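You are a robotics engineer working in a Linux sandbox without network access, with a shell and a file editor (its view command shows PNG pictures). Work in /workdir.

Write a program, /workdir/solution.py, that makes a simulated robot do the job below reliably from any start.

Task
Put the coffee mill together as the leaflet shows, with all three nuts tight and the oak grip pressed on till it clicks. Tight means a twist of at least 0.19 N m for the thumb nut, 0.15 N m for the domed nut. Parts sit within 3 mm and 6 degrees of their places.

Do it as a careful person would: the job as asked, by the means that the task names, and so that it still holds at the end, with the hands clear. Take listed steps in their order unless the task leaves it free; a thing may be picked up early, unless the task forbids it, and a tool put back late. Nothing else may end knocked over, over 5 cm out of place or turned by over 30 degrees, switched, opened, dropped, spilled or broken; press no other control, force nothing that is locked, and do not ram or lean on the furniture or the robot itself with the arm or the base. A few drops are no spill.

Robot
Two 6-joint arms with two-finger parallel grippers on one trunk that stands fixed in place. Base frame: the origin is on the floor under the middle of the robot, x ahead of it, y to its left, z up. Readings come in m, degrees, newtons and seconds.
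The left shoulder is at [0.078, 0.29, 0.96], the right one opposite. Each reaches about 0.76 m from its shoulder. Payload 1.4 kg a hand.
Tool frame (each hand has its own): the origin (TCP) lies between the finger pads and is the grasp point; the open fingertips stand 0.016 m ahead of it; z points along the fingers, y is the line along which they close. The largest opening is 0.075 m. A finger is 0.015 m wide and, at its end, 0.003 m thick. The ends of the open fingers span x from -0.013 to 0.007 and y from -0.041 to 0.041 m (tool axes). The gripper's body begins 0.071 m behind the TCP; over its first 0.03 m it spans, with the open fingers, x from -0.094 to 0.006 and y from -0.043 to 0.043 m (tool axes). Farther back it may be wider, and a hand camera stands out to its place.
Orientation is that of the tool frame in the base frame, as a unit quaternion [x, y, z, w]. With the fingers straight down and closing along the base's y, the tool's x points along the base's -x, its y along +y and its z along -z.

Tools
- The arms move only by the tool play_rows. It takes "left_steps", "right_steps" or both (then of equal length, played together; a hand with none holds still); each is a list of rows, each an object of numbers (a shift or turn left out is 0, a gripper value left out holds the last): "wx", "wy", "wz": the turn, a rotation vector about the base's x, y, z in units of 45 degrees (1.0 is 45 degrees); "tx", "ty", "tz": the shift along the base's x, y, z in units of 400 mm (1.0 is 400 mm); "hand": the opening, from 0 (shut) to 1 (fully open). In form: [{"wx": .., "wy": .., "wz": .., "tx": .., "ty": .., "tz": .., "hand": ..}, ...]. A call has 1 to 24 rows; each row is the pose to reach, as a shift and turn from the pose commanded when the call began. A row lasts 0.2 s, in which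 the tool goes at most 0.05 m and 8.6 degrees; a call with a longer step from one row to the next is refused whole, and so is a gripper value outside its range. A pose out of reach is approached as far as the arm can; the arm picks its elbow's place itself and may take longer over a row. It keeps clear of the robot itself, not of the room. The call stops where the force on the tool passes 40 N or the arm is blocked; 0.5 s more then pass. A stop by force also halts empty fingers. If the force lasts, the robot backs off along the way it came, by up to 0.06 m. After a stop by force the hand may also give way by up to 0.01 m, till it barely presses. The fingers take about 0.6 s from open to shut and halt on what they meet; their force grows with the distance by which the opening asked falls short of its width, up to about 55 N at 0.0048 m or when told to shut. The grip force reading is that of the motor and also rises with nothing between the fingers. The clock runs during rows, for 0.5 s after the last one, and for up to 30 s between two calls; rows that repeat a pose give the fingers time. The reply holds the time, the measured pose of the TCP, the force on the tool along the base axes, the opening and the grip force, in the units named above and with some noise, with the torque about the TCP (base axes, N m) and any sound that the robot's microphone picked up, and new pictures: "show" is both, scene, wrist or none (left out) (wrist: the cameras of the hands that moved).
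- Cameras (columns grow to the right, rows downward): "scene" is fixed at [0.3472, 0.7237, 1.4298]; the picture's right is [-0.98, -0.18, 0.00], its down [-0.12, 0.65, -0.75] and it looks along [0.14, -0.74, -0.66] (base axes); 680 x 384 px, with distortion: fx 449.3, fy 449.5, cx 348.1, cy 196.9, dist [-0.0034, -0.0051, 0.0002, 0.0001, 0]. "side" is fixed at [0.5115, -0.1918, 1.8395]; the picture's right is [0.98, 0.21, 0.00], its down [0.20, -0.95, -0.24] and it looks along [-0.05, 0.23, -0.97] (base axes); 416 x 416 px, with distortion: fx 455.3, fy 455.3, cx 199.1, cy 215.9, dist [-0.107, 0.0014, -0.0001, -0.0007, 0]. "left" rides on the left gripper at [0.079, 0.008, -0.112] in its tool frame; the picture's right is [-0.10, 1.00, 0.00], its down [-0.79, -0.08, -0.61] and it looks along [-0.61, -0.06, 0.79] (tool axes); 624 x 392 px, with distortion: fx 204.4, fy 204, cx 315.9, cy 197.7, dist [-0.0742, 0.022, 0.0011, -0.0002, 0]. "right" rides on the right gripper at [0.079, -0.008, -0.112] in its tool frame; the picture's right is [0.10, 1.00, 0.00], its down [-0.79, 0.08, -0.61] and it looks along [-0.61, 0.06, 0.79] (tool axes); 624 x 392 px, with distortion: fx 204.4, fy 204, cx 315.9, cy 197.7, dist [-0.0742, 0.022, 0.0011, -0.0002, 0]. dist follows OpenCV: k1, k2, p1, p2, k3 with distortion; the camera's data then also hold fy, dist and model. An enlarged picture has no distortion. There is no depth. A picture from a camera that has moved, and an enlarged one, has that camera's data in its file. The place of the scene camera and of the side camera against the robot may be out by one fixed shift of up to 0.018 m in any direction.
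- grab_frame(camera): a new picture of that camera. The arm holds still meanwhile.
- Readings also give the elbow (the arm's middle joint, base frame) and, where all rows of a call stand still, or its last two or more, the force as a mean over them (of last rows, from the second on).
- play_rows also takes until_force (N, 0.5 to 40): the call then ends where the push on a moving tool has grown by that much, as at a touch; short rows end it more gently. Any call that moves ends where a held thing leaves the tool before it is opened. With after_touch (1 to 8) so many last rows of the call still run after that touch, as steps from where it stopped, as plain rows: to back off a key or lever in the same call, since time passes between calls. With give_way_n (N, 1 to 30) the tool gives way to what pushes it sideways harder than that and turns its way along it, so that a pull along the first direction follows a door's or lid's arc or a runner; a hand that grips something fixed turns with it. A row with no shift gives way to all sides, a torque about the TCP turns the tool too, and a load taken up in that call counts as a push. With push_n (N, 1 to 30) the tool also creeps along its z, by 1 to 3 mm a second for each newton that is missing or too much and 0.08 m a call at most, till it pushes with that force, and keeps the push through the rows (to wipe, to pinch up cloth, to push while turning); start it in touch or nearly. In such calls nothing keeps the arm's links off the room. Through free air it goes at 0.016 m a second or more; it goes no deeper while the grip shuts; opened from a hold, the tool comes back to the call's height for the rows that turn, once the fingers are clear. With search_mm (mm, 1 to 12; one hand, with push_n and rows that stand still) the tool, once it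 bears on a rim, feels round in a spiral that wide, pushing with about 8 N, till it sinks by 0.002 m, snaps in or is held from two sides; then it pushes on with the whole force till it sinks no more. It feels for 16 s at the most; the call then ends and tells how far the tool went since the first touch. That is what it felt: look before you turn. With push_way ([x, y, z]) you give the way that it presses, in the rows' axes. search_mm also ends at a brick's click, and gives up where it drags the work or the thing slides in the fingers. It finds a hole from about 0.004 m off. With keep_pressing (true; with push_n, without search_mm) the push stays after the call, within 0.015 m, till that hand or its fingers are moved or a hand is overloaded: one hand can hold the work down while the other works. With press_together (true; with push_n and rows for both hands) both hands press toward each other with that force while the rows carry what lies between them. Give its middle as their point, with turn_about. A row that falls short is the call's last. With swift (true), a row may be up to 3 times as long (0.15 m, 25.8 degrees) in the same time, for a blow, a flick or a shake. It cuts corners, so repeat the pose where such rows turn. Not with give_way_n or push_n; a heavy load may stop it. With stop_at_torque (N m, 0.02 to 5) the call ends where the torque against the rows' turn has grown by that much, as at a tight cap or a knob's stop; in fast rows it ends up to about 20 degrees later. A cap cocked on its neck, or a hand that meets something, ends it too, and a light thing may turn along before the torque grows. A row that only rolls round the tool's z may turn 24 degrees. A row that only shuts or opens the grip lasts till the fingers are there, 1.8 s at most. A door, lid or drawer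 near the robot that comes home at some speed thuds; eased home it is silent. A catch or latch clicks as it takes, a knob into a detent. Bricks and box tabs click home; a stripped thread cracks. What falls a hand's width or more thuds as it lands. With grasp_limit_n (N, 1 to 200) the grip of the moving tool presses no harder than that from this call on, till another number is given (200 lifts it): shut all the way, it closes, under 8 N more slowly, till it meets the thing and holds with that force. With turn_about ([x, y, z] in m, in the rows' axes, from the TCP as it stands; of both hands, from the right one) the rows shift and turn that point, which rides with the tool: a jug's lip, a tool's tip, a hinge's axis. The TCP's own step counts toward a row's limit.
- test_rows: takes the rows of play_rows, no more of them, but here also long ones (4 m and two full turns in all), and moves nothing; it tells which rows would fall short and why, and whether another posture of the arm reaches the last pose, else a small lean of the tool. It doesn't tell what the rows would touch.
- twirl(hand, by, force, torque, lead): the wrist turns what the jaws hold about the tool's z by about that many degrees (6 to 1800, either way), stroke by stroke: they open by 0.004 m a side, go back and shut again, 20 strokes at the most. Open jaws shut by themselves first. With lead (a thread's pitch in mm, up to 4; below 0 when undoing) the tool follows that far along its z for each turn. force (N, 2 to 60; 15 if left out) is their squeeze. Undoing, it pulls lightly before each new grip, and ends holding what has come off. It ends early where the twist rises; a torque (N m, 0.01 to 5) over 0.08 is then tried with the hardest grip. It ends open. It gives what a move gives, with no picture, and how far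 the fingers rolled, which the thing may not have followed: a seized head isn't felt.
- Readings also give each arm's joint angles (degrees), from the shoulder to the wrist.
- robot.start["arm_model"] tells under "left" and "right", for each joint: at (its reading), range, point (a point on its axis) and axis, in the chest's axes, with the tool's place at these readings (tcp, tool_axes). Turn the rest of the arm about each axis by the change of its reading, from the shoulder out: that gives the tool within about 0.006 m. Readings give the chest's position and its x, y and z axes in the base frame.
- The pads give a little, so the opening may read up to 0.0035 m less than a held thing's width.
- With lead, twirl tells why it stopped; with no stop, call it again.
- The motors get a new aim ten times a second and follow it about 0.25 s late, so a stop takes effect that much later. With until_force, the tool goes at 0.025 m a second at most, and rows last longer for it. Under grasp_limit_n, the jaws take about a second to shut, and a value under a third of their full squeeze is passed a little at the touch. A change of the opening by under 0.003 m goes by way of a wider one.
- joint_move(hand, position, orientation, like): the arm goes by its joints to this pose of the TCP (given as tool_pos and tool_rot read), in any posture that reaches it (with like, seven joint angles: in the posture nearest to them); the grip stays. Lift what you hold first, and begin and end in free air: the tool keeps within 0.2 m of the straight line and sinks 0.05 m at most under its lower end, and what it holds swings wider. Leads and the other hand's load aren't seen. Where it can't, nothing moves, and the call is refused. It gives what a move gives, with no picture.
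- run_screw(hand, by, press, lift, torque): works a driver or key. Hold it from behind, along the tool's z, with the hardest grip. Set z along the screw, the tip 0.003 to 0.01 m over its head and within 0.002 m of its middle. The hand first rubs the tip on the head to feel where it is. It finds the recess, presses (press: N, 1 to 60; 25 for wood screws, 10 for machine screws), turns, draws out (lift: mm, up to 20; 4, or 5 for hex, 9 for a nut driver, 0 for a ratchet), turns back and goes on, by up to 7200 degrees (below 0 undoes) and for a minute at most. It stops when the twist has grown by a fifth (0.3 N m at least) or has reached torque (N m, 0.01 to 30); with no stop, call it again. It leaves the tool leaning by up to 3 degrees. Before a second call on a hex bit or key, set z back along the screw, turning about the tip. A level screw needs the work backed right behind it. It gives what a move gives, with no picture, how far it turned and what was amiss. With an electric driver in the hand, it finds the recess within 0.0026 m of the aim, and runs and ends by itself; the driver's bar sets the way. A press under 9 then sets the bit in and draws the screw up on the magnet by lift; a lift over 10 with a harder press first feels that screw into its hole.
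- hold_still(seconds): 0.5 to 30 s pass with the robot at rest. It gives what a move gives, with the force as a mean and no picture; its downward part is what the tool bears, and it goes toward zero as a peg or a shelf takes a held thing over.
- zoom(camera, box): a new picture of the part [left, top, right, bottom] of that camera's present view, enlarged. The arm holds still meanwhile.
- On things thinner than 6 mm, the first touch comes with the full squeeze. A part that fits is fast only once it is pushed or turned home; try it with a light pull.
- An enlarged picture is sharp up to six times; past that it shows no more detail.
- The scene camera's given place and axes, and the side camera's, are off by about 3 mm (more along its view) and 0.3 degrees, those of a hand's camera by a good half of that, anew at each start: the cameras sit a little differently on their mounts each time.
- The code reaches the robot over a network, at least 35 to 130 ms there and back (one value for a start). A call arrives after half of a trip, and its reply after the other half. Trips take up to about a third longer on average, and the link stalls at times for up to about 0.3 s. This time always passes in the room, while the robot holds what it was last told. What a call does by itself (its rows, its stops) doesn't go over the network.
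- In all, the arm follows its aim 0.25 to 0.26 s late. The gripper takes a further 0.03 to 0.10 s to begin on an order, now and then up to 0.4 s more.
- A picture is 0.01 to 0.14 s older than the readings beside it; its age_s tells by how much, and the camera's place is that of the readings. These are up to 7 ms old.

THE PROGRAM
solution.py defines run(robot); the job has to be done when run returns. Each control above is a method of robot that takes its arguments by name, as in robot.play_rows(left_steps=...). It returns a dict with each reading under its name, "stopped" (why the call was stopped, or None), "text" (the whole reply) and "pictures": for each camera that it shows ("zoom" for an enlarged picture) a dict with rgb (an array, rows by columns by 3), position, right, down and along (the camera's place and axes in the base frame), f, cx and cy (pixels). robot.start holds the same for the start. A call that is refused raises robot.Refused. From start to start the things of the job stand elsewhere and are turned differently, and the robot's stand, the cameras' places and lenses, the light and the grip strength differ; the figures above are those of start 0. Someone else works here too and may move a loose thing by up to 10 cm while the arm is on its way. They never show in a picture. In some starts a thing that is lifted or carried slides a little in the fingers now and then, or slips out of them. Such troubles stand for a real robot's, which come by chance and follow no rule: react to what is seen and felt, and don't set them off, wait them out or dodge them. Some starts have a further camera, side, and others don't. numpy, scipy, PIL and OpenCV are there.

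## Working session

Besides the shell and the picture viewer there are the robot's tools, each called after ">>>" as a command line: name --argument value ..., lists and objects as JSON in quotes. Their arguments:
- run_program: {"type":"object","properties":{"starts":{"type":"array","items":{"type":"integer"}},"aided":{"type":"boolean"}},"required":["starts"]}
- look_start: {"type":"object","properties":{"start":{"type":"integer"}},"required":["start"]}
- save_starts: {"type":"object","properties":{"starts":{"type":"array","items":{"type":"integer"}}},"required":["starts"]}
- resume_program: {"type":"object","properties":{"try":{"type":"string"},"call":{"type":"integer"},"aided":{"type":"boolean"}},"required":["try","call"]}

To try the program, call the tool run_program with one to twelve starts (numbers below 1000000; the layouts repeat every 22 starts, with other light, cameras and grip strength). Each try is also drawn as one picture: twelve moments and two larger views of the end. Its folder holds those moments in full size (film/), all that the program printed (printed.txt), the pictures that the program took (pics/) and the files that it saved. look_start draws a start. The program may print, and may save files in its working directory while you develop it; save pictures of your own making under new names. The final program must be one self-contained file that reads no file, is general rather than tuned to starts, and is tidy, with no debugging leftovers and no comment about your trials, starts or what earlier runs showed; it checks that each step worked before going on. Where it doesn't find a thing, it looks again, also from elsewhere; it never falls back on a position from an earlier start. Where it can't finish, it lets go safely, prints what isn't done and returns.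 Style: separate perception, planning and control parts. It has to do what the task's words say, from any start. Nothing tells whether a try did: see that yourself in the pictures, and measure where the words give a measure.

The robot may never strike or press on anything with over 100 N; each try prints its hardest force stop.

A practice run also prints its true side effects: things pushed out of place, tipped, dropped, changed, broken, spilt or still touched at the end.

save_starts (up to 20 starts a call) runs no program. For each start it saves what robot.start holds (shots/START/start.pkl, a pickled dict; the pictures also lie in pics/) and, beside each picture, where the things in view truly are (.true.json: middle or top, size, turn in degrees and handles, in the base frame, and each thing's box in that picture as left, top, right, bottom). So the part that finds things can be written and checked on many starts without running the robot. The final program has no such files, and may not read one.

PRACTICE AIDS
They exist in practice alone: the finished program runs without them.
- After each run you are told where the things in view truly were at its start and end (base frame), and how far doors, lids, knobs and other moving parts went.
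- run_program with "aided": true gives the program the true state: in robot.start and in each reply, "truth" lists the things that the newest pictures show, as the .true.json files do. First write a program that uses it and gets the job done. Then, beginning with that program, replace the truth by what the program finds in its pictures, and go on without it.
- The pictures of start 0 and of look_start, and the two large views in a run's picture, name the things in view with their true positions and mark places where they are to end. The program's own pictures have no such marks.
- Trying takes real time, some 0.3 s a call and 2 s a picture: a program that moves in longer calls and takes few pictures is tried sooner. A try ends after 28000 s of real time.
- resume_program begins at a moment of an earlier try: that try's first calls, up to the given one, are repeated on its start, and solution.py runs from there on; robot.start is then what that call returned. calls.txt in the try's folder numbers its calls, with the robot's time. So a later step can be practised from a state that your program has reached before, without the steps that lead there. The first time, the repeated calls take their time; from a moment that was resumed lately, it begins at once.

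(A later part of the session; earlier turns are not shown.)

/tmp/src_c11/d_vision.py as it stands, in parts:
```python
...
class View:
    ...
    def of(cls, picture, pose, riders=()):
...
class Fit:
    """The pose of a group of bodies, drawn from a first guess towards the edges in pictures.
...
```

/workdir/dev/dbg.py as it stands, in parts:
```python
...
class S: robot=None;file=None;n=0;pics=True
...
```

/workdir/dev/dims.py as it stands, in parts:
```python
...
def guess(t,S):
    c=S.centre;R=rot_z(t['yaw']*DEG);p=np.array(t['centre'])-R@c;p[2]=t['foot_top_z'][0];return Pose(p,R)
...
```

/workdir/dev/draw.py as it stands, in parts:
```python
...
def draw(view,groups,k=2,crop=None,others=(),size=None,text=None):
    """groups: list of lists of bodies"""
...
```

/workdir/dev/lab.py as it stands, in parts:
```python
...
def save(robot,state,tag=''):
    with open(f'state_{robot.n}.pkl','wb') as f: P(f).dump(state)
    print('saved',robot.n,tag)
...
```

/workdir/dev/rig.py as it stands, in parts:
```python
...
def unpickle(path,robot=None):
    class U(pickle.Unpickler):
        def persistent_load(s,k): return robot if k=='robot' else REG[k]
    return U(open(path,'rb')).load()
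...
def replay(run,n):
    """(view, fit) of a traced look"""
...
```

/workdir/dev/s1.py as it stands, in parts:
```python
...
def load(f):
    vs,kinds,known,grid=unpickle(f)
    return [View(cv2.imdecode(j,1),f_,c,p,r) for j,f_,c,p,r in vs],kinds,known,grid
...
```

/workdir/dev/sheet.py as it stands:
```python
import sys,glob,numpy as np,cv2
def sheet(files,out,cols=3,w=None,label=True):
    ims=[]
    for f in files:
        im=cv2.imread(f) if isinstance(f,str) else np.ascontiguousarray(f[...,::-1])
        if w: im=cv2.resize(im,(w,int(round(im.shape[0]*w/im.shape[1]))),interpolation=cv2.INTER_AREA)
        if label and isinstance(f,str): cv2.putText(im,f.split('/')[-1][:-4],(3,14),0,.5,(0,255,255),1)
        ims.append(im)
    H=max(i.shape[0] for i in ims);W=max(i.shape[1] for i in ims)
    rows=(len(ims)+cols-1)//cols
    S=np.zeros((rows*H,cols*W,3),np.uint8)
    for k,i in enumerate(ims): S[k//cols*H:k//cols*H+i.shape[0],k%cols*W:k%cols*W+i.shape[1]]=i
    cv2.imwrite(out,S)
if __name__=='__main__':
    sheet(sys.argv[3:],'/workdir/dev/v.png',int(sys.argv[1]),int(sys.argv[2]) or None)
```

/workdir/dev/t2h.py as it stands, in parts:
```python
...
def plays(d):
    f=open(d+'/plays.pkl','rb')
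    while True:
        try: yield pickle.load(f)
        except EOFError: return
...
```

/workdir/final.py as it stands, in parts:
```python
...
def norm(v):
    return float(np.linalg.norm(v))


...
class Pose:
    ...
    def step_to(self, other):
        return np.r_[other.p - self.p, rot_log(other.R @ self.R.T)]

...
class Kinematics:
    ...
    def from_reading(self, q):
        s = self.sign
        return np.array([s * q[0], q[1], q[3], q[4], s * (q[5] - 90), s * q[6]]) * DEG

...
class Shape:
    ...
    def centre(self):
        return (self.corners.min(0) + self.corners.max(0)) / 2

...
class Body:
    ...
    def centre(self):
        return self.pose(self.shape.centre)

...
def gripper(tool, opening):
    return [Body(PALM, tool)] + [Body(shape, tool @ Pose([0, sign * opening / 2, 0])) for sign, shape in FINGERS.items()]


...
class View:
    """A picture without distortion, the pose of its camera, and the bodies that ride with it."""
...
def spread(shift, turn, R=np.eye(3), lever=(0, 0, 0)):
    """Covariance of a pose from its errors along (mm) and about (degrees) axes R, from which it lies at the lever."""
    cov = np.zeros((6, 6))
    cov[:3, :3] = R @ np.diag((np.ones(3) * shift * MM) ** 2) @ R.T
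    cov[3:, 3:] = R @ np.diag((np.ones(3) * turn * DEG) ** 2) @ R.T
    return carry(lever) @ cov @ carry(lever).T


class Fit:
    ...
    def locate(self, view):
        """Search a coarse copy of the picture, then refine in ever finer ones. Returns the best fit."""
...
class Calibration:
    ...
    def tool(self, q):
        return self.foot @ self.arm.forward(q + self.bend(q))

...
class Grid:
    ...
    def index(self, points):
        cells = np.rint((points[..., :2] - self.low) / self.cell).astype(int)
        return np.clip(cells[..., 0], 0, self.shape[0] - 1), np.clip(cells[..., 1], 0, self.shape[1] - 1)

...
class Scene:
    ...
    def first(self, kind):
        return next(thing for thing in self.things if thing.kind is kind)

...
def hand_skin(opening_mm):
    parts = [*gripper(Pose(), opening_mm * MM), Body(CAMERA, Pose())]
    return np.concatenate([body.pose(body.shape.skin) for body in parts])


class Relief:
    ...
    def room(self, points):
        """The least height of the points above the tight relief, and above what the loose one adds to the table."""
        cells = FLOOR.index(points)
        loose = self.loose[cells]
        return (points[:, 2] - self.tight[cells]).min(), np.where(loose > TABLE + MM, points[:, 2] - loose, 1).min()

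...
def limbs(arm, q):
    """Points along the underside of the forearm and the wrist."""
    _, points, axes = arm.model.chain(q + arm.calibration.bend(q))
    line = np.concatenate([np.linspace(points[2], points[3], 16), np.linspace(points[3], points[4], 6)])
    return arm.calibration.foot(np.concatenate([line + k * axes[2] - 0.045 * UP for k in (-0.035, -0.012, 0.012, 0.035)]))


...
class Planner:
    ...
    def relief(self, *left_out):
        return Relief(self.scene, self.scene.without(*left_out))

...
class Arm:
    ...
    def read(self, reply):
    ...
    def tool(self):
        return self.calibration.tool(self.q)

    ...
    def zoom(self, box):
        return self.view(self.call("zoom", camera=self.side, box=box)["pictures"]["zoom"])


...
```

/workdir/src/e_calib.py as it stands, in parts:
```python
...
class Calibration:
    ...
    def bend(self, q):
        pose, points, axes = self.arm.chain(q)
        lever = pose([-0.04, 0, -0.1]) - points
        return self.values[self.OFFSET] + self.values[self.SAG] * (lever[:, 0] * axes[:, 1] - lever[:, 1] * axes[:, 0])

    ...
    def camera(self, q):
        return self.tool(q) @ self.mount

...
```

View /workdir/dev/v.png

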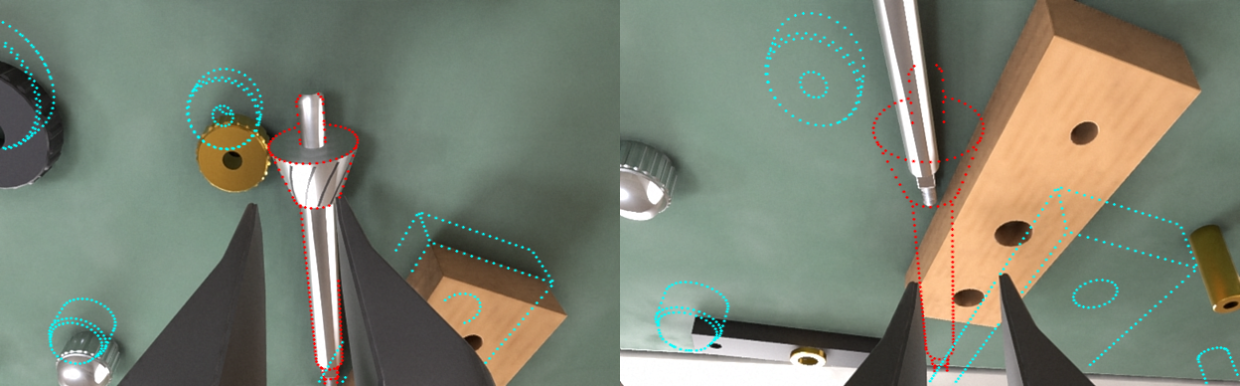

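```bash
cd /workdir; ls runs/038_start49/pics | awk 'NR<4'; ls runs/038_start49/pics | wc -l; sed -n 1,95p src/e_calib.py; sed -n 1,50p src/d_vision.py; sed -n 330,341p runs/038_start49/calls.txt | cut -c1-200
```

```text
000_left.json
000_left.png
000_right.json
1108
from d_vision import *


# ======================================================================================
# Perception: where the hands and their cameras truly are
# ======================================================================================

class Calibration:
    """The true poses of a tool and its camera, from the joint readings.

    Its values: shift and turn of the arm's foot, joint offsets, their sag under the hand's
    weight, and shift and turn of the camera on its mount."""

    FOOT, OFFSET, SAG, MOUNT = slice(0, 6), slice(6, 12), slice(12, 18), slice(18, 24)
    ERRORS = np.r_[[20 * MM] * 3, [3 * DEG] * 3, [3 * DEG] * 6, np.array([1e-3, 3, 3, 6, 6, 1e-3]) * DEG,
                   [1.7 * MM] * 3, [0.17 * DEG] * 3]

    def __init__(self, side, start):
        self.arm = Kinematics(side, start)
        self.values = np.zeros(24)
        self.given_mount = self.arm.forward(self.arm.joints(start)).inv() @ camera_pose(start["pictures"][side])

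    @property
    def mount(self):
        return self.given_mount.nudged(self.values[self.MOUNT])

    @property
    def foot(self):
        return Pose(self.arm.base).nudged(self.values[self.FOOT]) @ Pose(-self.arm.base)

    def bend(self, q):
        pose, points, axes = self.arm.chain(q)
        lever = pose([-0.04, 0, -0.1]) - points
        return self.values[self.OFFSET] + self.values[self.SAG] * (lever[:, 0] * axes[:, 1] - lever[:, 1] * axes[:, 0])

    def tool(self, q):
        return self.foot @ self.arm.forward(q + self.bend(q))

    def camera(self, q):
        return self.tool(q) @ self.mount

    def joints(self, pose):
        """The readings at which the tool truly has this pose, or None."""
        true = self.arm.inverse(self.foot.inv() @ pose)
        return None if true is None else true - self.bend(true - self.values[self.OFFSET])

    def sensitivity(self, q):
        """How the camera's pose changes with each value."""
        before, columns = self.camera(q), []
        for i in range(len(self.values)):
            self.values[i] += 1e-5
            after = self.camera(q)
            self.values[i] -= 1e-5
            turn = after.R @ before.R.T
            columns.append([*(after.p - before.p), turn[2, 1], turn[0, 2], turn[1, 0]])
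        return np.array(columns).T / 1e-5


def silhouette(view, bodies, margin=0):
    """The pixels that some bodies cover, and those within a margin of them."""
    mask = np.zeros(view.rgb.shape[:2], np.uint8)
    for body in bodies:
        for solid in body.shape.solids:
            corners = body.pose(solid)
            pixels = view.project(corners[view.pose.local(corners)[:, 2] > 0.01])
            if len(pixels) > 2:
                cv2.fillConvexPoly(mask, cv2.convexHull(np.clip(pixels, -4000, 4000).astype(np.int32)), 1)
    return cv2.dilate(mask, np.ones((2 * margin + 1,) * 2, np.uint8)) > 0


def free_mask(view):
    """The pixels that the gripper leaves free."""
    return np.uint8(255) * ~silhouette(view, view.riders, 4)


def feature_tracks(views):
    """Spots that several views share: for each sighting its view, its spot and its pixel."""
    sift, pixels, looks = cv2.SIFT_create(700, contrastThreshold=0.015), [], []
    for view in views:
        keys, look = sift.detectAndCompute(cv2.cvtColor(view.rgb, cv2.COLOR_RGB2GRAY), free_mask(view))
        pixels.append(np.array([key.pt for key in keys]).reshape(-1, 2) - 0.25)
        looks.append(unit(np.sqrt(look)) if keys else np.zeros((0, 128), np.float32))
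    first = np.cumsum([0] + [len(p) for p in pixels])
    links = [np.zeros((0, 2), int)]
    for i, j in combinations([k for k in range(len(views)) if len(pixels[k]) > 20], 2):
        apart = 1 - looks[i] @ looks[j].T
        two = np.partition(apart, 1, axis=1)
        b = apart.argmin(1)
        a = np.flatnonzero((two[:, 0] < 0.55 * two[:, 1]) & (apart.argmin(0)[b] == np.arange(len(b))))
        if len(a) < 14:
            continue
        rays = [(pixels[k][n] - views[k].centre) / views[k].f for k, n in ((i, a), (j, b[a]))]
        good = cv2.findEssentialMat(*rays, np.eye(3), cv2.RANSAC, 0.99, 1 / views[i].f, 60)[1]
        if good is not None and good.sum() >= 12:
            links.append(np.c_[first[i] + a, first[j] + b[a]][good[:, 0] > 0])
from c_parts import *


# ======================================================================================
# Perception: pictures and the fitting of shapes to them
# ======================================================================================

def camera_pose(picture):
    u, _, vt = np.linalg.svd(np.column_stack([picture["right"], picture["down"], picture["along"]]))
    return Pose(picture["position"], u @ vt)


class View:
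    """A picture without distortion, the pose of its camera, and the bodies that ride with it."""

    def __init__(self, rgb, f, centre, pose, riders=()):
        self.rgb, self.f, self.centre, self.pose, self.riders = rgb, f, np.array(centre), pose, riders
        self.size = np.array(rgb.shape[1::-1])

    @classmethod
    def of(cls, picture, pose, riders=()):
        rgb, f, cx, cy = np.ascontiguousarray(picture["rgb"]), picture["f"], picture["cx"], picture["cy"]
        if np.any(picture.get("dist", 0)):
            K = np.array([[f, 0, cx], [0, picture.get("fy", f), cy], [0, 0, 1]])
            maps = cv2.initUndistortRectifyMap(K, np.array(picture["dist"], float), None,
                                               np.array([[f, 0, cx], [0, f, cy], [0, 0, 1]]), rgb.shape[1::-1], cv2.CV_32FC1)
            rgb = cv2.remap(rgb, *maps, cv2.INTER_CUBIC, borderMode=cv2.BORDER_REPLICATE)
        return cls(rgb, f, (cx, cy), pose, riders)

    def move_to(self, pose):
        change = pose @ self.pose.inv()
        self.pose, self.riders = pose, [Body(body.shape, change @ body.pose) for body in self.riders]

    def shrunk(self, k):
        if k == 1:
            return self
        w, h = self.size // k
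        rgb = cv2.resize(self.rgb[:h * k, :w * k], (w, h), interpolation=cv2.INTER_AREA)
        return View(rgb, self.f / k, (self.centre + 0.5) / k - 0.5, self.pose, self.riders)

    def project(self, points):
        c = self.pose.local(points)
        return c[..., :2] / np.maximum(c[..., 2:], 1e-3) * self.f + self.centre

    def rays(self, pixels):
        c = (np.asarray(pixels, float) - self.centre) / self.f
        return unit(np.concatenate([c, np.ones_like(c[..., :1])], -1)) @ self.pose.R.T

    def inside(self, pixels, margin=0):
        return ((pixels >= margin) & (pixels <= self.size - 1 - margin)).all(-1)
330 534.2 s play_rows
331 534.2 s grab_frame
332 534.3 s zoom
333 534.4 s zoom
334 544.9 s play_rows
335 548.9 s play_rows
336 549.0 s zoom
337 551.8 s play_rows
338 551.9 s zoom
339 552.5 s zoom
340 557.2 s play_rows
341 558.6 s play_rows
```

```bash
cd /workdir; ls runs/038_start49/pics | grep -n "^0*\(33[3-9]\|4[0-9][0-9]\)" | head -5; cat > dev/t2.py <<'E'
from rig import *
import json,glob
for s in (49,45,46,47,50,52,56,57,59,62,64,65):
    f=sorted(glob.glob(f'/workdir/runs/038_start{s}/state_*.pkl'),key=os.path.getmtime)[0];job=unpickle(f)
    for a in job.arms: c=a.calibration;print(s,a.side[0],'off',(c.values[6:12]/DEG).round(1).tolist(),'sag',(c.values[12:18]/DEG).round(1).tolist(),'foot',(c.values[:3]/MM).round(0).tolist(),(c.values[3:6]/DEG).round(1).tolist())
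for n in (336,338):
    v,fit=replay('038_start49',n)[0]
    for j in sorted(glob.glob('/workdir/runs/038_start49/pics/*zoom.json')):
        J=json.load(open(j))
        if abs(J['f']-v.f)<.11 and abs(J['cy']-v.centre[1])<.11: print(n,j[-14:],J,v.pose.p.round(4).tolist(),v.pose.R[:,2].round(3).tolist())
E
dev/py t2.py
```

```text
415:336_zoom.json
416:336_zoom.png
417:338_zoom.json
418:338_zoom.png
483:400_zoom.json
49 l off [0.6, 0.8, -0.4, 5.3, 2.0, -1.3] sag [0.0, 0.4, 1.6, 2.5, 4.6, 0.0] foot [19.0, -4.0, -2.0] [0.5, -0.8, 0.6]
49 r off [0.2, 0.8, 0.5, -1.4, -0.2, 2.9] sag [-0.0, 1.3, -0.4, 3.1, 6.0, 0.0] foot [-3.0, -10.0, 5.0] [-0.1, -1.4, 0.2]
45 l off [0.1, 0.6, 0.8, 1.6, -0.2, 2.6] sag [0.0, 0.9, 0.5, 2.9, 5.9, 0.0] foot [7.0, -4.0, 4.0] [0.0, -1.0, 0.1]
45 r off [0.0, -0.2, 0.2, 0.4, 0.6, -4.7] sag [-0.0, 1.5, 0.7, 0.6, 4.9, 0.0] foot [2.0, 2.0, 0.0] [0.1, -0.6, 0.0]
46 l off [-0.1, -0.2, 0.0, 2.2, -1.4, -1.5] sag [-0.0, 1.3, 0.3, 2.3, 4.3, 0.0] foot [7.0, -1.0, -2.0] [0.0, -0.5, -0.1]
46 r off [0.1, -0.0, 0.8, 1.2, 0.9, 0.4] sag [-0.0, 1.4, 0.4, 0.1, 3.5, 0.0] foot [6.0, -1.0, 0.0] [0.3, -0.6, 0.1]
47 l off [-0.3, 0.1, 0.5, -0.5, -1.9, -0.0] sag [0.0, 1.5, 2.0, 1.7, 5.8, 0.0] foot [1.0, 0.0, 3.0] [-0.3, -0.9, -0.3]
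47 r off [-0.1, -0.1, 0.2, 1.8, -1.0, -0.3] sag [-0.0, 1.5, -0.3, 1.5, 4.8, -0.0] foot [7.0, 0.0, -2.0] [0.1, -0.7, -0.1]
50 l off [0.2, -0.0, 0.0, 0.8, 1.2, -1.2] sag [0.0, 1.5, 1.3, 0.9, 5.9, 0.0] foot [4.0, 3.0, 2.0] [-0.0, -0.6, 0.2]
50 r off [-0.6, 0.4, -0.3, 1.8, -3.6, -1.5] sag [-0.0, 1.2, 0.8, 0.4, 5.8, 0.0] foot [7.0, -3.0, 0.0] [-0.2, -0.8, -0.6]
52 l off [0.1, 0.5, -0.0, 3.1, -0.6, -1.2] sag [0.0, 1.4, 1.0, 1.9, 4.9, 0.0] foot [12.0, -2.0, -1.0] [0.1, -1.1, 0.1]
52 r off [-0.4, -0.2, 0.9, 0.6, -3.8, -0.5] sag [0.0, 1.4, 0.5, -0.1, 5.4, 0.0] foot [6.0, -7.0, 0.0] [-0.3, -0.7, -0.4]
56 l off [0.1, 0.0, -0.2, -1.9, -0.4, -1.1] sag [-0.0, 1.7, 0.7, -0.1, 5.4, 0.0] foot [-7.0, -2.0, -1.0] [-0.0, -0.8, 0.1]
56 r off [0.0, 0.8, 0.0, -3.1, 0.5, 0.9] sag [-0.0, 1.0, -0.1, 1.3, 5.0, 0.0] foot [-10.0, -1.0, 3.0] [-0.1, -1.1, 0.0]
57 l off [-0.0, -0.0, 0.8, -0.5, 0.1, -0.9] sag [0.0, 1.3, -0.2, 3.3, 6.6, 0.0] foot [0.0, 3.0, 2.0] [-0.0, -0.8, -0.0]
57 r off [-0.3, 0.4, 0.1, 2.7, -0.5, 0.3] sag [0.0, 1.0, 0.4, 1.0, 4.8, 0.0] foot [10.0, 3.0, -1.0] [-0.5, -0.8, -0.3]
59 l off [-0.1, 0.2, 1.0, -0.8, -0.1, 2.6] sag [-0.0, 1.4, 0.1, 1.0, 6.2, 0.0] foot [-0.0, 2.0, 2.0] [0.1, -1.1, -0.1]
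59 r off [-0.2, 0.2, 0.1, 3.3, -0.8, -3.4] sag [0.0, 0.9, 2.2, 0.2, 5.7, 0.0] foot [13.0, 5.0, -1.0] [0.1, -0.5, -0.2]
62 l off [0.1, -0.1, -0.2, 4.4, -1.2, -1.1] sag [-0.0, 1.0, 0.2, 3.8, 5.4, 0.0] foot [14.0, -6.0, -3.0] [-0.1, -0.4, 0.1]
62 r off [0.0, 0.4, -0.2, 0.3, -0.6, -1.3] sag [0.0, 1.2, 0.9, 0.8, 4.0, 0.0] foot [1.0, -5.0, -1.0] [0.1, -0.9, 0.0]
64 l off [-0.0, 0.3, 0.2, -3.4, 0.7, 1.6] sag [-0.0, 1.4, -0.1, 1.9, 6.0, 0.0] foot [-10.0, 3.0, 4.0] [0.3, -0.9, -0.0]
64 r off [0.1, 0.0, 0.2, -2.5, 1.8, 3.3] sag [-0.0, 1.2, -0.1, 2.1, 5.0, 0.0] foot [-8.0, 2.0, 2.0] [0.1, -0.6, 0.1]
65 l off [0.1, 0.3, 1.7, 0.3, 0.6, -0.1] sag [0.0, 1.1, -1.0, 2.2, 5.1, 0.0] foot [5.0, 4.0, 4.0] [0.3, -0.9, 0.1]
65 r off [-0.6, 0.5, 0.1, 3.4, -1.3, 3.4] sag [-0.0, 1.3, 2.0, 0.7, 6.6, 0.0] foot [13.0, 3.0, -1.0] [-0.2, -1.2, -0.6]
336 /371_zoom.json {'position': [0.4444, 0.1637, 0.9028], 'right': [0.5754, 0.8175, 0.0252], 'down': [0.6082, -0.4483, 0.6552], 'along': [0.5468, -0.3616, -0.7551], 'f': 491.0, 'cx': 295.9, 'cy': 263.7, 'age_s': 0.045} [0.4498, 0.1696, 0.91] [0.483, -0.327, -0.812]
338 /373_zoom.json {'position': [0.4381, 0.1758, 0.8788], 'right': [0.5481, 0.8329, 0.0771], 'down': [0.3675, -0.3225, 0.8723], 'along': [0.7514, -0.4498, -0.4828], 'f': 506.0, 'cx': 338.3, 'cy': 344.5, 'age_s': 0.044} [0.4395, 0.1834, 0.881] [0.71, -0.424, -0.562]
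```

```bash
cd /workdir; ls runs/038_start49/pics | grep "^37[0-9]"; cat > dev/t3.py <<'E'
from rig import *
from sheet import sheet
d='/workdir/runs/038_start49/pics/'
sheet([d+f'{n}_zoom.png' for n in (371,373,374)],'/workdir/dev/v.png',3,420,False)
f=open('/workdir/runs/038_start49/plays.pkl','rb')
while 1:
    try:n,kw,r=pickle.load(f)
    except EOFError:break
    if n in(337,):
        for row in kw['left_steps']: print({k:round(v,3) for k,v in row.items()})
        print(r['text'][700:])
E
dev/py t3.py; cat runs/038_start49/pics/374_zoom.json | tr -d '\n '; grep -n "^37[0-9] \|^33[6-9] " runs/038_start49/calls.txt | head
```

```text
371_zoom.json
371_zoom.png
373_zoom.json
373_zoom.png
374_zoom.json
374_zoom.png
377_left.json
377_left.png
378_zoom.json
378_zoom.png
379_zoom.json
379_zoom.png
{'tx': 0.017, 'ty': 0.009, 'tz': 0.108, 'wx': -0.013, 'wy': -0.059, 'wz': 0.001, 'hand': 0.309}
{'tx': 0.045, 'ty': -0.002, 'tz': 0.106, 'wx': -0.089, 'wy': -0.188, 'wz': 0.005, 'hand': 0.309}
{'tx': 0.062, 'ty': -0.004, 'tz': 0.116, 'wx': -0.158, 'wy': -0.329, 'wz': 0.009, 'hand': 0.309}
{'tx': 0.063, 'ty': 0.001, 'tz': 0.129, 'wx': -0.226, 'wy': -0.47, 'wz': 0.011, 'hand': 0.309}
{'tx': 0.053, 'ty': -0.004, 'tz': 0.064, 'wx': -0.211, 'wy': -0.446, 'wz': 0.013, 'hand': 0.309}
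{'tx': 0.053, 'ty': -0.004, 'tz': 0.064, 'wx': -0.211, 'wy': -0.446, 'wz': 0.013, 'hand': 0.309}
1]
chest axes: [[1.0, 0.0, 0.0], [0.0, 1.0, 0.0], [0.0, 0.0, 1.0]]
{"position":[0.4414,0.1745,0.8859],"right":[0.5452,0.8339,0.0849],"down":[0.336,-0.3103,0.8893],"along":[0.768,-0.4564,-0.4494],"f":380.0,"cx":324.6,"cy":325.9,"age_s":0.042}336:336 549.0 s zoom
337:337 551.8 s play_rows
338:338 551.9 s zoom
339:339 552.5 s zoom
370:370 596.1 s grab_frame
371:371 596.2 s zoom
372:372 596.2 s zoom
373:373 599.3 s play_rows
374:374 599.4 s grab_frame
375:375 599.5 s zoom
```

View /workdir/dev/v.png

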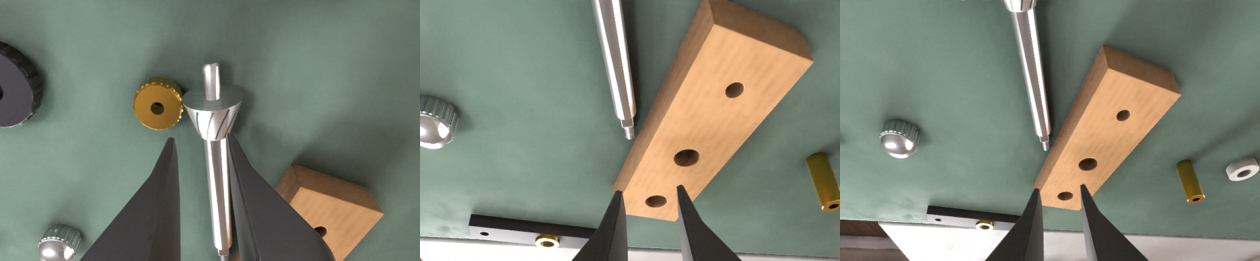

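```bash
cd /workdir; cat > dev/t4.py <<'E'
from rig import *
job=unpickle('/workdir/runs/038_start49/state_339.pkl');S=job.scene
for t in S.things: print(t.kind.name,t.centre.round(3),round(t.pose.yaw/DEG))
rack=S.first(RACK);H=sorted([rack.pose(h.p*[1,1,0]+[0,0,.022]) for h in RACK_HOLES],key=lambda p:p[0])
P=np.array([S.first(DOME).centre,*H,S.first(BRIDGE).pose([0,0,.016]),S.first(COLLAR).centre]);px=np.array([(86,205),(420,171),(368,242),(333,291),(215,336),(602,250)],float)
K=np.array([[380,0,324.6],[0,380,325.9],[0,0,1]])
ok,r,t=cv2.solvePnP(P,px,K,None,flags=cv2.SOLVEPNP_SQPNP);R=cv2.Rodrigues(r)[0];print((-R.T@t).ravel().round(3).tolist(),R[2].round(3).tolist(),(cv2.projectPoints(P,r,t,K,None)[0][:,0]-px).round())
a=job.arms[0];rel=job.planner.relief()
print(rel.room(a.tool(hand_skin(23))),rel.room(limbs(a,a.q)))
E
dev/py t4.py
```

```text
box [0.36 0.21 0.82] 122
drawer [0.23 0.31 0.76] -50
rack [0.62 0.11 0.75] 127
hopper [0.27 0.45 0.76] -165
bridge [ 0.66 -0.05  0.75] 39
crank [0.39 0.41 0.76] 61
ring burr [0.2  0.13 0.75] 24
grind wheel [0.43 0.06 0.75] -30
spindle [0.55 0.11 0.76] -27
oak grip [0.34 0.05 0.76] -45
thumb nut [ 0.49 -0.05  0.75] 0
thumb nut [0.48 0.12 0.75] 0
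collar [0.74 0.23 0.74] 0
domed nut [0.53 0.   0.75] 0
spring [0.43 0.31 0.75] 0
spacer [0.7  0.18 0.76] 0
spacer [ 0.39 -0.    0.76] 0
[0.465, 0.174, 0.901] [0.763, -0.447, -0.467] [[-0.  2.]
 [-1. -0.]
 [ 0. -1.]
 [ 2. -2.]
 [-1.  0.]
 [ 0.  1.]]
(np.float64(0.01697292629927738), np.float64(0.01694318938020034)) (np.float64(0.16129729048168884), np.float64(0.14351049054560905))
```

```bash
cd /workdir; grep -c "has moved" runs/03[78]*/log.txt | tr '\n' ' ' | sed 's/runs.//g; s/.log.txt//g'; echo; grep -B3 "has moved" runs/03[678]*/log.txt | grep " see " | cut -c6-120 | sed 's/.log.txt//' | head -50
```

```text
037_start45:0 037_start46:0 037_start47:0 037_start49:0 037_start50:0 037_start52:0 037_start56:0 037_start57:0 037_start59:0 037_start62:0 037_start64:0 037_start65:0 038_start45:0 038_start46:1 038_start47:4 038_start49:5 038_start50:1 038_start52:0 038_start56:0 038_start57:0 038_start59:1 038_start62:1 038_start64:0 038_start65:0 
036_start23-266   see drawer q0.46 n217 d [-12.4   3.6  -3.6   0.1   0.9   1.2]
038_start46-334   see spacer q0.51 n48 d [-4.4  9.2 -3.3 -3.1 -1.1  0.3]
038_start47-174   see bridge q0.84 n161 d [-18.4 -11.    0.7   0.1  -0.  -16.7]
038_start47-639   see crank q0.58 n122 d [ 5.6  6.7 -2.1 -0.4 -0.4 -8.1]
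038_start47-717   see crank q0.51 n79 d [-5.6 -7.8 -3.6 -7.   5.3  0.6]
038_start47-806   see crank q0.50 n70 d [ 4.6 12.8  1.8  0.7  2.2 -4. ]
038_start49-336   see spindle q0.81 n133 d [10.4 -5.2  5.   2.7 -2.6  0.4]
038_start49-361   see spindle q0.82 n117 d [14.2 -5.6  3.  -6.2  1.2  0.5]
038_start49-384   see spindle q0.73 n143 d [15.8 -7.1  2.  -2.5  0.5  0.1]
038_start49-850   see drawer q0.84 n314 d [ 7.3 -7.2  6.5 -0.3  0.1  0.5]
038_start50-468   see crank q0.47 n76 d [22.9  7.5  3.1 -2.5 -0.3 -8.6]
038_start59-402   see collar q0.67 n89 d [-20.3  17.1  -0.2  -0.1   0.1  -0.7]
038_start62-515   see oak grip q0.59 n71 d [  0.2 -15.5   0.7   0.2  -0.2  -0.1]
```

```bash
cd /workdir; cat > dev/t5.py <<'E'
import re,glob,numpy as np
for d in sorted(glob.glob('/workdir/runs/037_*'))+['/workdir/runs/038_start49']:
    L=open(d+'/log.txt').read().split('\n');out=[]
    for i,l in enumerate(L):
        if ' MOVE ' in l or ' SHIFT ' in l:
            m=next((m for m in L[i+1:i+8] if ' see ' in m),None)
            if m:
                v=np.array(m[m.index('d [')+3:m.index(']')].split(),float);out.append(('L' if ' left ' in l else 'R')+'%.0f'%np.linalg.norm(v[:3]))
    print(d[-11:],' '.join(out))
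E
python dev/t5.py; awk '$1+0>=840 && $1+0<=852' runs/038_start49/log.txt | cut -c1-150
```

```text
037_start45 L2 L4 L3 L2 R4 L3 L2 L3 L2 R1 L4 L3 L1 R1 L3 L1
037_start46 L1 L5 L0 R3 L2 L1 L3 R3 L3 L4 L2 L2 R5 R4 L2 L4 R5 R5 L3 L3 L2
037_start47 L10 L3 L4 L3 L2 L1 L3 L2 L2 L3 L4 L2 L4 L3 L3 L3 L2 L2 L2 L2 L2
037_start49 L1 L1 L4 R3 R5 L1 L1
037_start50 L7 L4 L4 L4 L5 L2 L2 R2 L3 L3 L5 R2 L5 L3 L3 R0 L3 L3 L4 L3 L2
037_start52 R4 L3 R3
037_start56 L3 L3 L1 L3 L2 L5 L8 L5 L2 L3 L3
037_start57 L3 L1 L1 L1 L1 L1 L2 L2 L3 L1 L3
037_start59 L1 L2 L2 L3 L2 R1 L4 R1 L3 L3 L2 L2 L1 L3 L3 L3 L3 L5 L1
037_start62 L1 L1 L2 L1 L0 L3 L1 L4 L2 L3 L3
037_start64 L2 R2 R1 L1 L2 L2 L2 R2 R2 L3 R2 R1 R2 R2 R1 L2 L4 R2
037_start65 L3 L3 L1 L3 R1 R5 R3 R6 R7 R5
038_start49 L1 L2 L3 R2 R4 L0 L2 L3 L3 L2 L2 L1 L2 L2 L13 L1 L5 L5 L17 L4 L4 L2 L6 L3 L6 R1 L6 L0 L1 L2 L3 L3 L7 L3 L4 L18 L2 L1 L0 L0 L7
841   travel: t1263 short [0. 0. 0. 0. 0. 0.] F [0. 1. 0.] open 74.9  
842   travel: t1268 short [0. 0. 0. 0. 0. 0.] F [0. 0. 1.] open 74.5  
845    novel [0.57 0.02 0.76] [(0.91, 0), (0.91, 2), (0.91, 180), (0.93, 177), (0.73, 90), (0.9, 9), (0.73, 90), (0.91, 1), (0.66, 90), (0.83, 46), (0
845 SEARCH ['drawer'] [0.56 0.02 0.56 0.02] 4 [('drawer', array([0.56, 0.02, 0.76]), 0.75, 0)]
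845   TRUE grounds drawer (845, {'centre': [0.561, 0.022, 0.763], 'size': [0.1, 0.146, 0.046], 'yaw': -120.0, 'tilt': 0, 'foot_top_z': [0.74, 0.786]})
845 MOVE drawer 2.29 left [0.53 0.04 0.74] lean 10.03
846   travel: t1280 short [0. 0. 0. 0. 0. 0.] F [-0. -0. -0.] open 74.5  
847   STOP: t1284 short [-17.    1.1  -9.    1.9   4.7   0.4] F [ 2. -0.  1.] open 26.9 stopped in row 17 (left hand): the force on the tool passed it
847   travel: t1284 short [0. 0. 0. 0. 0. 0.] F [ 2. -0.  1.] open 26.9 stopped in row 17 (left hand): the force on the tool passed its limit at 40 N 
847 TROUBLE the left arm was stopped: stopped in row 17 (left hand): the force on the tool passed its limit at 40 N (the readings are from after the s
847 CHECKPOINT 847 done 1 cpu 301 wall 2261
847 MOVE drawer 2.29 left [0.53 0.04 0.74] lean 10.03
848   travel: t1285 short [0. 0. 0. 0. 0. 0.] F [-4.  1. -1.] open 26.9  
849   see drawer q0.42 n327 d [15.5 -8.3  2.   0.2 -0.  -0.4]
849   colour 0.40
850   see drawer q0.84 n314 d [ 7.3 -7.2  6.5 -0.3  0.1  0.5]
850   colour 1.20
850 TROUBLE the drawer has moved 
850 CHECKPOINT 850 done 1 cpu 302 wall 2267
850 RESULT drawer FAIL the drawer has moved 217
850 CASE collar
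850 MOVE collar 1.51 left [0.74 0.23 0.74] lean 50.05
851   travel: t1291 short [0. 0. 0. 0. 0. 0.] F [ 1.  0. -0.] open 37.8  
852   see collar q0.90 n67 d [-0.1  2.  -1.2  0.1 -0.1 -0. ]
852   colour 0.30
```

```bash
cd /workdir; cat > solution.py <<'E'
import numpy as np
from PIL import Image
def run(robot):
    for cam in ('scene','side'):
        try:
            p=robot.grab_frame(camera=cam)['pictures'][cam]
            R=np.array([p['right'],p['down'],p['along']]);c=R@(np.array([.44,.17,.88])-p['position']);x,y=c[:2]/c[2]*p['f']+[p['cx'],p['cy']]
            h=110 if cam=='scene' else 70
            z=robot.zoom(camera=cam,box=[int(x-h*1.3),int(y-h),int(x+h*1.3),int(y+h)])['pictures']['zoom']
            Image.fromarray(z['rgb']).save(cam+'_z.png')
        except Exception as e: print(cam,e)
    print(robot.hold_still(seconds=2)['text'][:500])
    robot.grab_frame(camera='left')
E
```

```text
(no output)
```

>>> resume_program --try "038_start49" --call 338

```text
start 49: the program ran to its end; ended at 555 s after 6 calls; force stops 0; side effects: none; picture: runs/039_start49/film.png
truly, at the start (base frame, m): mill box middle [0.479, 0.268, 0.816], turned 136.0 degrees; grounds drawer middle [0.235, 0.313, 0.763], turned -50.0 degrees; ring burr middle [0.201, 0.135, 0.75], turned -157.0 degrees; burr spindle middle [0.592, 0.158, 0.82], turned -53.0 degrees; copper hopper middle [0.284, 0.488, 0.76], turned -44.0 degrees; iron bridge middle [0.714, -0.045, 0.748], turned 77.0 degrees; coil spring middle [0.463, 0.121, 0.748], turned 150.0 degrees; grind wheel middle [0.32, 0.223, 0.746], turned 99.0 degrees; nylon collar middle [0.745, 0.235, 0.745], turned 51.0 degrees; iron crank middle [0.388, 0.411, 0.757], turned 60.0 degrees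; long brass spacer middle [0.706, 0.185, 0.761], turned -137.0 degrees; long brass spacer middle [0.388, 0.004, 0.761], turned 52.0 degrees; domed nut middle [0.526, 0.005, 0.751], turned 176.0 degrees; oak grip middle [0.406, 0.178, 0.758], turned 125.0 degrees; thumb nut middle [0.445, -0.076, 0.746], turned -22.0 degrees; thumb nut middle [0.489, -0.047, 0.746], turned 162.0 degrees
truly, at the end (base frame, m): mill box middle [0.364, 0.212, 0.816], turned 122.0 degrees; grounds drawer middle [0.233, 0.311, 0.763], turned -50.0 degrees; ring burr middle [0.201, 0.135, 0.75], turned -157.0 degrees; burr spindle middle [0.541, 0.122, 0.75], turned 62.0 degrees; copper hopper middle [0.277, 0.455, 0.76], turned -40.0 degrees; iron bridge middle [0.664, -0.047, 0.748], turned 38.0 degrees; coil spring middle [0.437, 0.31, 0.748], turned -148.0 degrees; grind wheel middle [0.431, 0.059, 0.746], turned 114.0 degrees; nylon collar middle [0.745, 0.235, 0.745], turned 51.0 degrees; iron crank middle [0.389, 0.412, 0.757], turned 60.0 degrees; long brass spacer middle [0.706, 0.185, 0.761], turned -137.0 degrees; long brass spacer middle [0.388, 0.004, 0.761], turned 52.0 degrees; domed nut middle [0.526, 0.005, 0.751], turned 176.0 degrees; oak grip middle [0.339, 0.056, 0.758], turned 106.0 degrees; thumb nut middle [0.483, 0.121, 0.746], turned 20.0 degrees; thumb nut middle [0.489, -0.047, 0.746], turned 162.0 degrees
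t: 555.1
left_tool_pos: [0.5425, 0.1147, 0.8171]
left_tool_rot: [0.242, 0.945, -0.034, 0.218]
left_force: [1.4, -0.9, 0.0]
left_mean force: [2.11, -0.78, -0.07]
left_ft_torque: [-0.02, 0.05, -0.01]
left_opening: 0.0234
left_grip_force: 0.0
left_joint angles: [21.4, 47.7, 0.0, 75.8, 31.0, 89.2, -7.1]
left_elbow: [0.26, 0.2221, 1.138]
right_tool_pos: [0.2657, -0.4451, 1.0707]
right_tool_rot: [0.298, 0.946, -0.041, 0.125]
right_force: [1.5, -0.3, 0.1]
right_mean force: [0.35, -0.19, 0.45]
right_ft_
```

```bash
cd /workdir; ls runs/039_start49 runs/039_start49/pics | head -30; cat > dev/t3.py <<'E'
from rig import *
from sheet import sheet
import glob
d='/workdir/runs/039_start49/'
sheet(glob.glob(d+'*_z.png')+sorted(glob.glob(d+'pics/*left.png'))[-1:],'/workdir/dev/v.png',2,620,False)
E
dev/py t3.py
```

```text
runs/039_start49:
calls.txt
film
film.png
pics
printed.txt
scene_z.png
side_z.png
solution.py

runs/039_start49/pics:
374_zoom.json
374_zoom.png
375_scene.json
375_scene.png
376_zoom.json
376_zoom.png
377_side.json
377_side.png
378_zoom.json
378_zoom.png
380_left.json
380_left.png
```

View /workdir/dev/v.png

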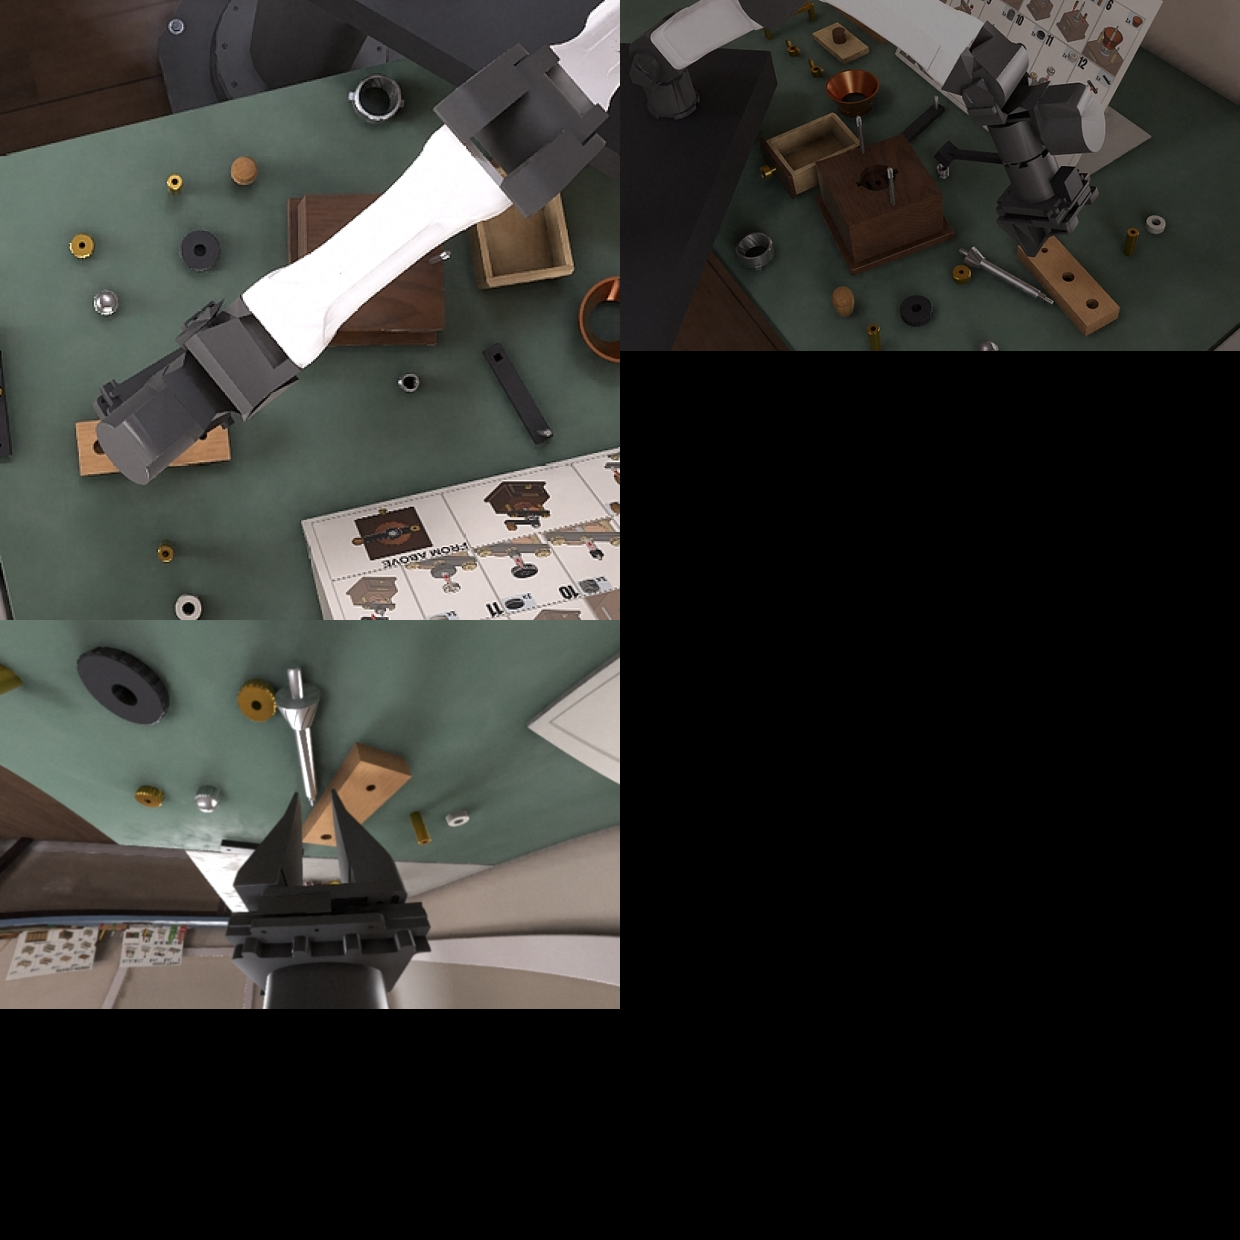

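```bash
cd /workdir; cat > dev/t4.py <<'E'
from rig import *
import json
from draw import draw
job=unpickle('/workdir/runs/038_start49/state_336.pkl');S=job.scene;a=job.arms[0]
J=json.load(open('/workdir/runs/039_start49/pics/380_left.json'));J['rgb']=cv2.imread('/workdir/runs/039_start49/pics/380_left.png')[...,::-1]
q=a.model.from_reading([21.4,47.7,0,75.8,31.0,89.2,-7.1])
v=View.of(J,a.calibration.camera(q),gripper(a.calibration.tool(q),.0234))
print(J['position'],J['along'],v.pose.p.round(4).tolist(),v.pose.R[:,2].round(3).tolist())
T=[t for t in S.things if t.kind not in (SPINDLE,)]
fit=Fit(sorted(T,key=lambda t:t.kind is not RACK),spread(12,3),[]).locate(v)
ch=fit.pose@fit.guess.inv();true=ch.inv()@v.pose
print(fit.quality,(v.pose.step_to(true)/np.repeat([MM,DEG],3)).round(1).tolist())
print((a.calibration.bend(q)/DEG).round(1).tolist(), (a.calibration.values/np.r_[[MM]*3,[DEG]*15,[MM]*3,[DEG]*3]).round(2).tolist())
cv2.imwrite('/workdir/dev/v.png',draw(v,[fit.bodies,T],2,text='')[...,::-1])
E
dev/py t4.py; sed -n 95,217p src/e_calib.py
```

```text
[0.4394, 0.1752, 0.8846] [0.7645, -0.4552, -0.4565] [0.4408, 0.1826, 0.8848] [0.723, -0.43, -0.541]
0.7402280176790613 [0.1, -1.0, -1.6, 0.1, 0.0, 0.2]
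[0.6, 1.0, 0.0, 5.4, 2.0, -1.3] [18.82, -3.5, -2.37, 0.46, -0.78, 0.55, 0.56, 0.79, -0.45, 5.3, 1.97, -1.28, 0.0, 0.41, 1.6, 2.49, 4.64, 0.0, 3.08, -0.15, -0.95, 0.07, 0.1, 0.0]
            links.append(np.c_[first[i] + a, first[j] + b[a]][good[:, 0] > 0])
    links = np.concatenate(links)
    graph = sparse.coo_matrix((np.ones(len(links)), links.T), shape=(first[-1],) * 2)
    spot = sparse.csgraph.connected_components(graph, directed=False)[1]
    seen_in = np.repeat(np.arange(len(views)), np.diff(first))
    count = np.bincount(spot)
    distinct = np.bincount(np.unique(spot * len(views) + seen_in) // len(views))
    keep = ((count >= 3) & (count == distinct))[spot]
    return seen_in[keep], np.unique(spot[keep], return_inverse=True)[1], np.concatenate(pixels)[keep]


def sum_by(index, values, count):
    total = np.zeros((count, *values.shape[1:]))
    np.add.at(total, index, values)
    return total


class Adjustment:
    """Adjusts the calibrations until the views agree on the spots and things they share.

    Each shot is (calibration, joints, views), its views taken from one pose. The spots that
    the pictures share end up as places; each shot may be off by a little play of its own."""

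    PLAY = np.repeat([0.6 * MM, 0.2 * DEG], 3)

    def __init__(self, shots):
        self.shots, self.views = shots, [views[0] for _, _, views in shots]
        self.arms = list(dict.fromkeys(calibration for calibration, _, _ in shots))
        self.seen_in, self.spot, pixels = feature_tracks(self.views)
        if len(pixels) < 100:
            raise Trouble("the pictures share too few spots to calibrate the arms")
        self.count, self.play = self.spot.max() + 1, np.zeros((len(shots), 6))
        self.f = np.array([view.f for view in self.views])[self.seen_in, None]
        self.seen = (pixels - np.array([view.centre for view in self.views])[self.seen_in]) / self.f
        R, eye = self.cameras()
        rays = np.einsum("nij,nj->ni", R, unit(np.c_[self.seen, np.ones(len(pixels))]))
        across = np.eye(3) - rays[:, :, None] * rays[:, None]
        self.places = np.linalg.solve(
            sum_by(self.spot, across + 0.01 * np.eye(3), self.count),
            sum_by(self.spot, across @ eye[..., None] + 0.01 * (eye + 0.5 * rays)[..., None], self.count))[..., 0]
        for turn, slack in enumerate(np.r_[np.geomspace(20, 0.5, 22), [0.5] * 4]):
            if turn < 4 or turn % 4 == 0:
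                self.linearise()
            self.step(slack)

    def cameras(self):
        return (np.array([getattr(view.pose, part) for view in self.views])[self.seen_in] for part in "Rp")

    def linearise(self):
        n, size = len(self.shots), len(Calibration.ERRORS)
        self.M = np.c_[np.zeros((6 * n, size * len(self.arms))), np.eye(6 * n)]
        for i, (calibration, q, _) in enumerate(self.shots):
            self.M[6 * i:6 * i + 6, size * self.arms.index(calibration):][:, :size] = calibration.sensitivity(q)

    def eliminate(self, seen_in, item, A, B, r):
        """Normal equations of the views alone, from rows A (item), B (view) and misses r;
        and the items' steps as a function of the views' step."""
        n, count = len(self.shots), item.max() + 1
        At, Bt = A.transpose(0, 2, 1), B.transpose(0, 2, 1)
        loose = np.linalg.inv(sum_by(item, At @ A, count) + 300 * np.eye(3))
        tie = sum_by(item * n + seen_in, Bt @ A, count * n).reshape(count, 6 * n, 3)
        pull, eased = sum_by(item, At @ r, count), tie @ loose
        H = block_diag(*sum_by(seen_in, Bt @ B, n)) - np.tensordot(eased, tie, ((0, 2), (0, 2)))
        g = sum_by(seen_in, Bt @ r, n).ravel() - (eased @ pull).sum(0)[:, 0]
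        return H, g, loose, lambda step: (loose @ (pull - tie.transpose(0, 2, 1) @ step[:, None]))[..., 0]

    def step(self, slack, more_H=0, more_g=0):
        R, eye = self.cameras()
        offset = self.places[self.spot] - eye
        c = np.einsum("nji,nj->ni", R, offset)
        depth, axes = np.maximum(c[:, 2:], 0.03), R.transpose(0, 2, 1)
        miss = (self.seen - c[:, :2] / depth) * self.f
        w = 1 / (0.5 * np.sqrt(1 + (miss ** 2).sum(1, keepdims=True) / slack ** 2))
        A = (self.f * w / depth)[..., None] * (axes[:, :2] - (c[:, :2] / depth)[..., None] * axes[:, 2:])
        B = np.concatenate([-A, np.cross(A, offset[:, None])], 2)
        H, g, loose, follow = self.eliminate(self.seen_in, self.spot, A, B, (miss * w)[..., None])
        for i, (calibration, q, views) in enumerate(self.shots):
            tip = views[0].pose(calibration.mount.inv().p)
            J = carry(tip - views[0].pose.p)[:3] / (10 * MM)
            H[6 * i:6 * i + 6, 6 * i:6 * i + 6] += J.T @ J
            g[6 * i:6 * i + 6] += J.T @ (calibration.arm.forward(q).p - tip) / (10 * MM)
        stiffness = np.r_[np.tile(Calibration.ERRORS, len(self.arms)), np.tile(self.PLAY, len(self.shots))] ** -2
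        values = np.concatenate([calibration.values for calibration in self.arms] + [self.play.ravel()])
        step = np.linalg.solve(self.M.T @ (H + more_H) @ self.M + np.diag(stiffness), self.M.T @ (g + more_g) - stiffness * values)
        self.places += follow(self.M @ step)
        self.play += step[-self.play.size:].reshape(-1, 6)
        for calibration, change in zip(self.arms, step[:-self.play.size].reshape(len(self.arms), -1)):
            calibration.values += change
        for (calibration, q, views), play in zip(self.shots, self.play):
            for view in views:
                view.move_to(calibration.camera(q).nudged(play))
        worst = np.zeros(self.count)
        np.maximum.at(worst, self.spot, np.linalg.norm(miss, axis=1))
        self.sure = (worst < 1.0) & (np.trace(loose, axis1=1, axis2=2) < (4 * MM) ** 2)
        return self.M @ step

    def level(self, things):
        """Bring in things that rest on the table: they fix its plane. Adjusts their places too."""
        sightings = []
        for i, (_, _, views) in enumerate(self.shots):
            for k, thing in enumerate(things):
                view = max(views, key=lambda v: v.f * v.inside(v.project(thing.pose(thing.shape.corners[::7]))).all())
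                if view.inside(view.project(thing.centre), 10) and thing.shape.radius * view.scale(thing.centre) > 9:
                    fit = Fit([thing], spread(4, 1.5), [body for body in things if body is not thing]).locate(view)
                    if fit.quality > 0.55 and fit.shown > 25:
                        sightings.append((i, k, view.pose.inv() @ fit.pose, fit))
        seen_in, item = np.array([s[:2] for s in sightings]).reshape(-1, 2).T
        if len(set(item)) < 3:
            raise Trouble("too few parts are in sight to find the table")
        for slack in (30, 10, 5, 3, 3, 3):
            A, B, r = [], [], []
            for i, k, seen, fit in sightings:
                camera, pose = self.views[i].pose, things[k].pose
                root = np.linalg.cholesky(np.linalg.inv(fit.cov + spread(0.15, 0.05))).T
                miss = root @ pose.step_to(camera @ seen)
                w = 1 / np.sqrt(1 + (miss @ miss) / slack ** 2)
                A.append(w * root[:, [0, 1, 5]])
                B.append(-w * root @ carry(pose.p - camera.p))
                r.append(w * miss[:, None])
            H, g, _, follow = self.eliminate(seen_in, item, np.array(A), np.array(B), np.array(r))
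            for thing, (x, y, yaw) in zip(things, follow(self.step(0.5, H, g))):
                thing.pose = thing.pose.nudged([x, y, 0, 0, 0, yaw])
        log('level', np.bincount(seen_in), np.bincount(item), np.median([norm(x) for x in r]))
```

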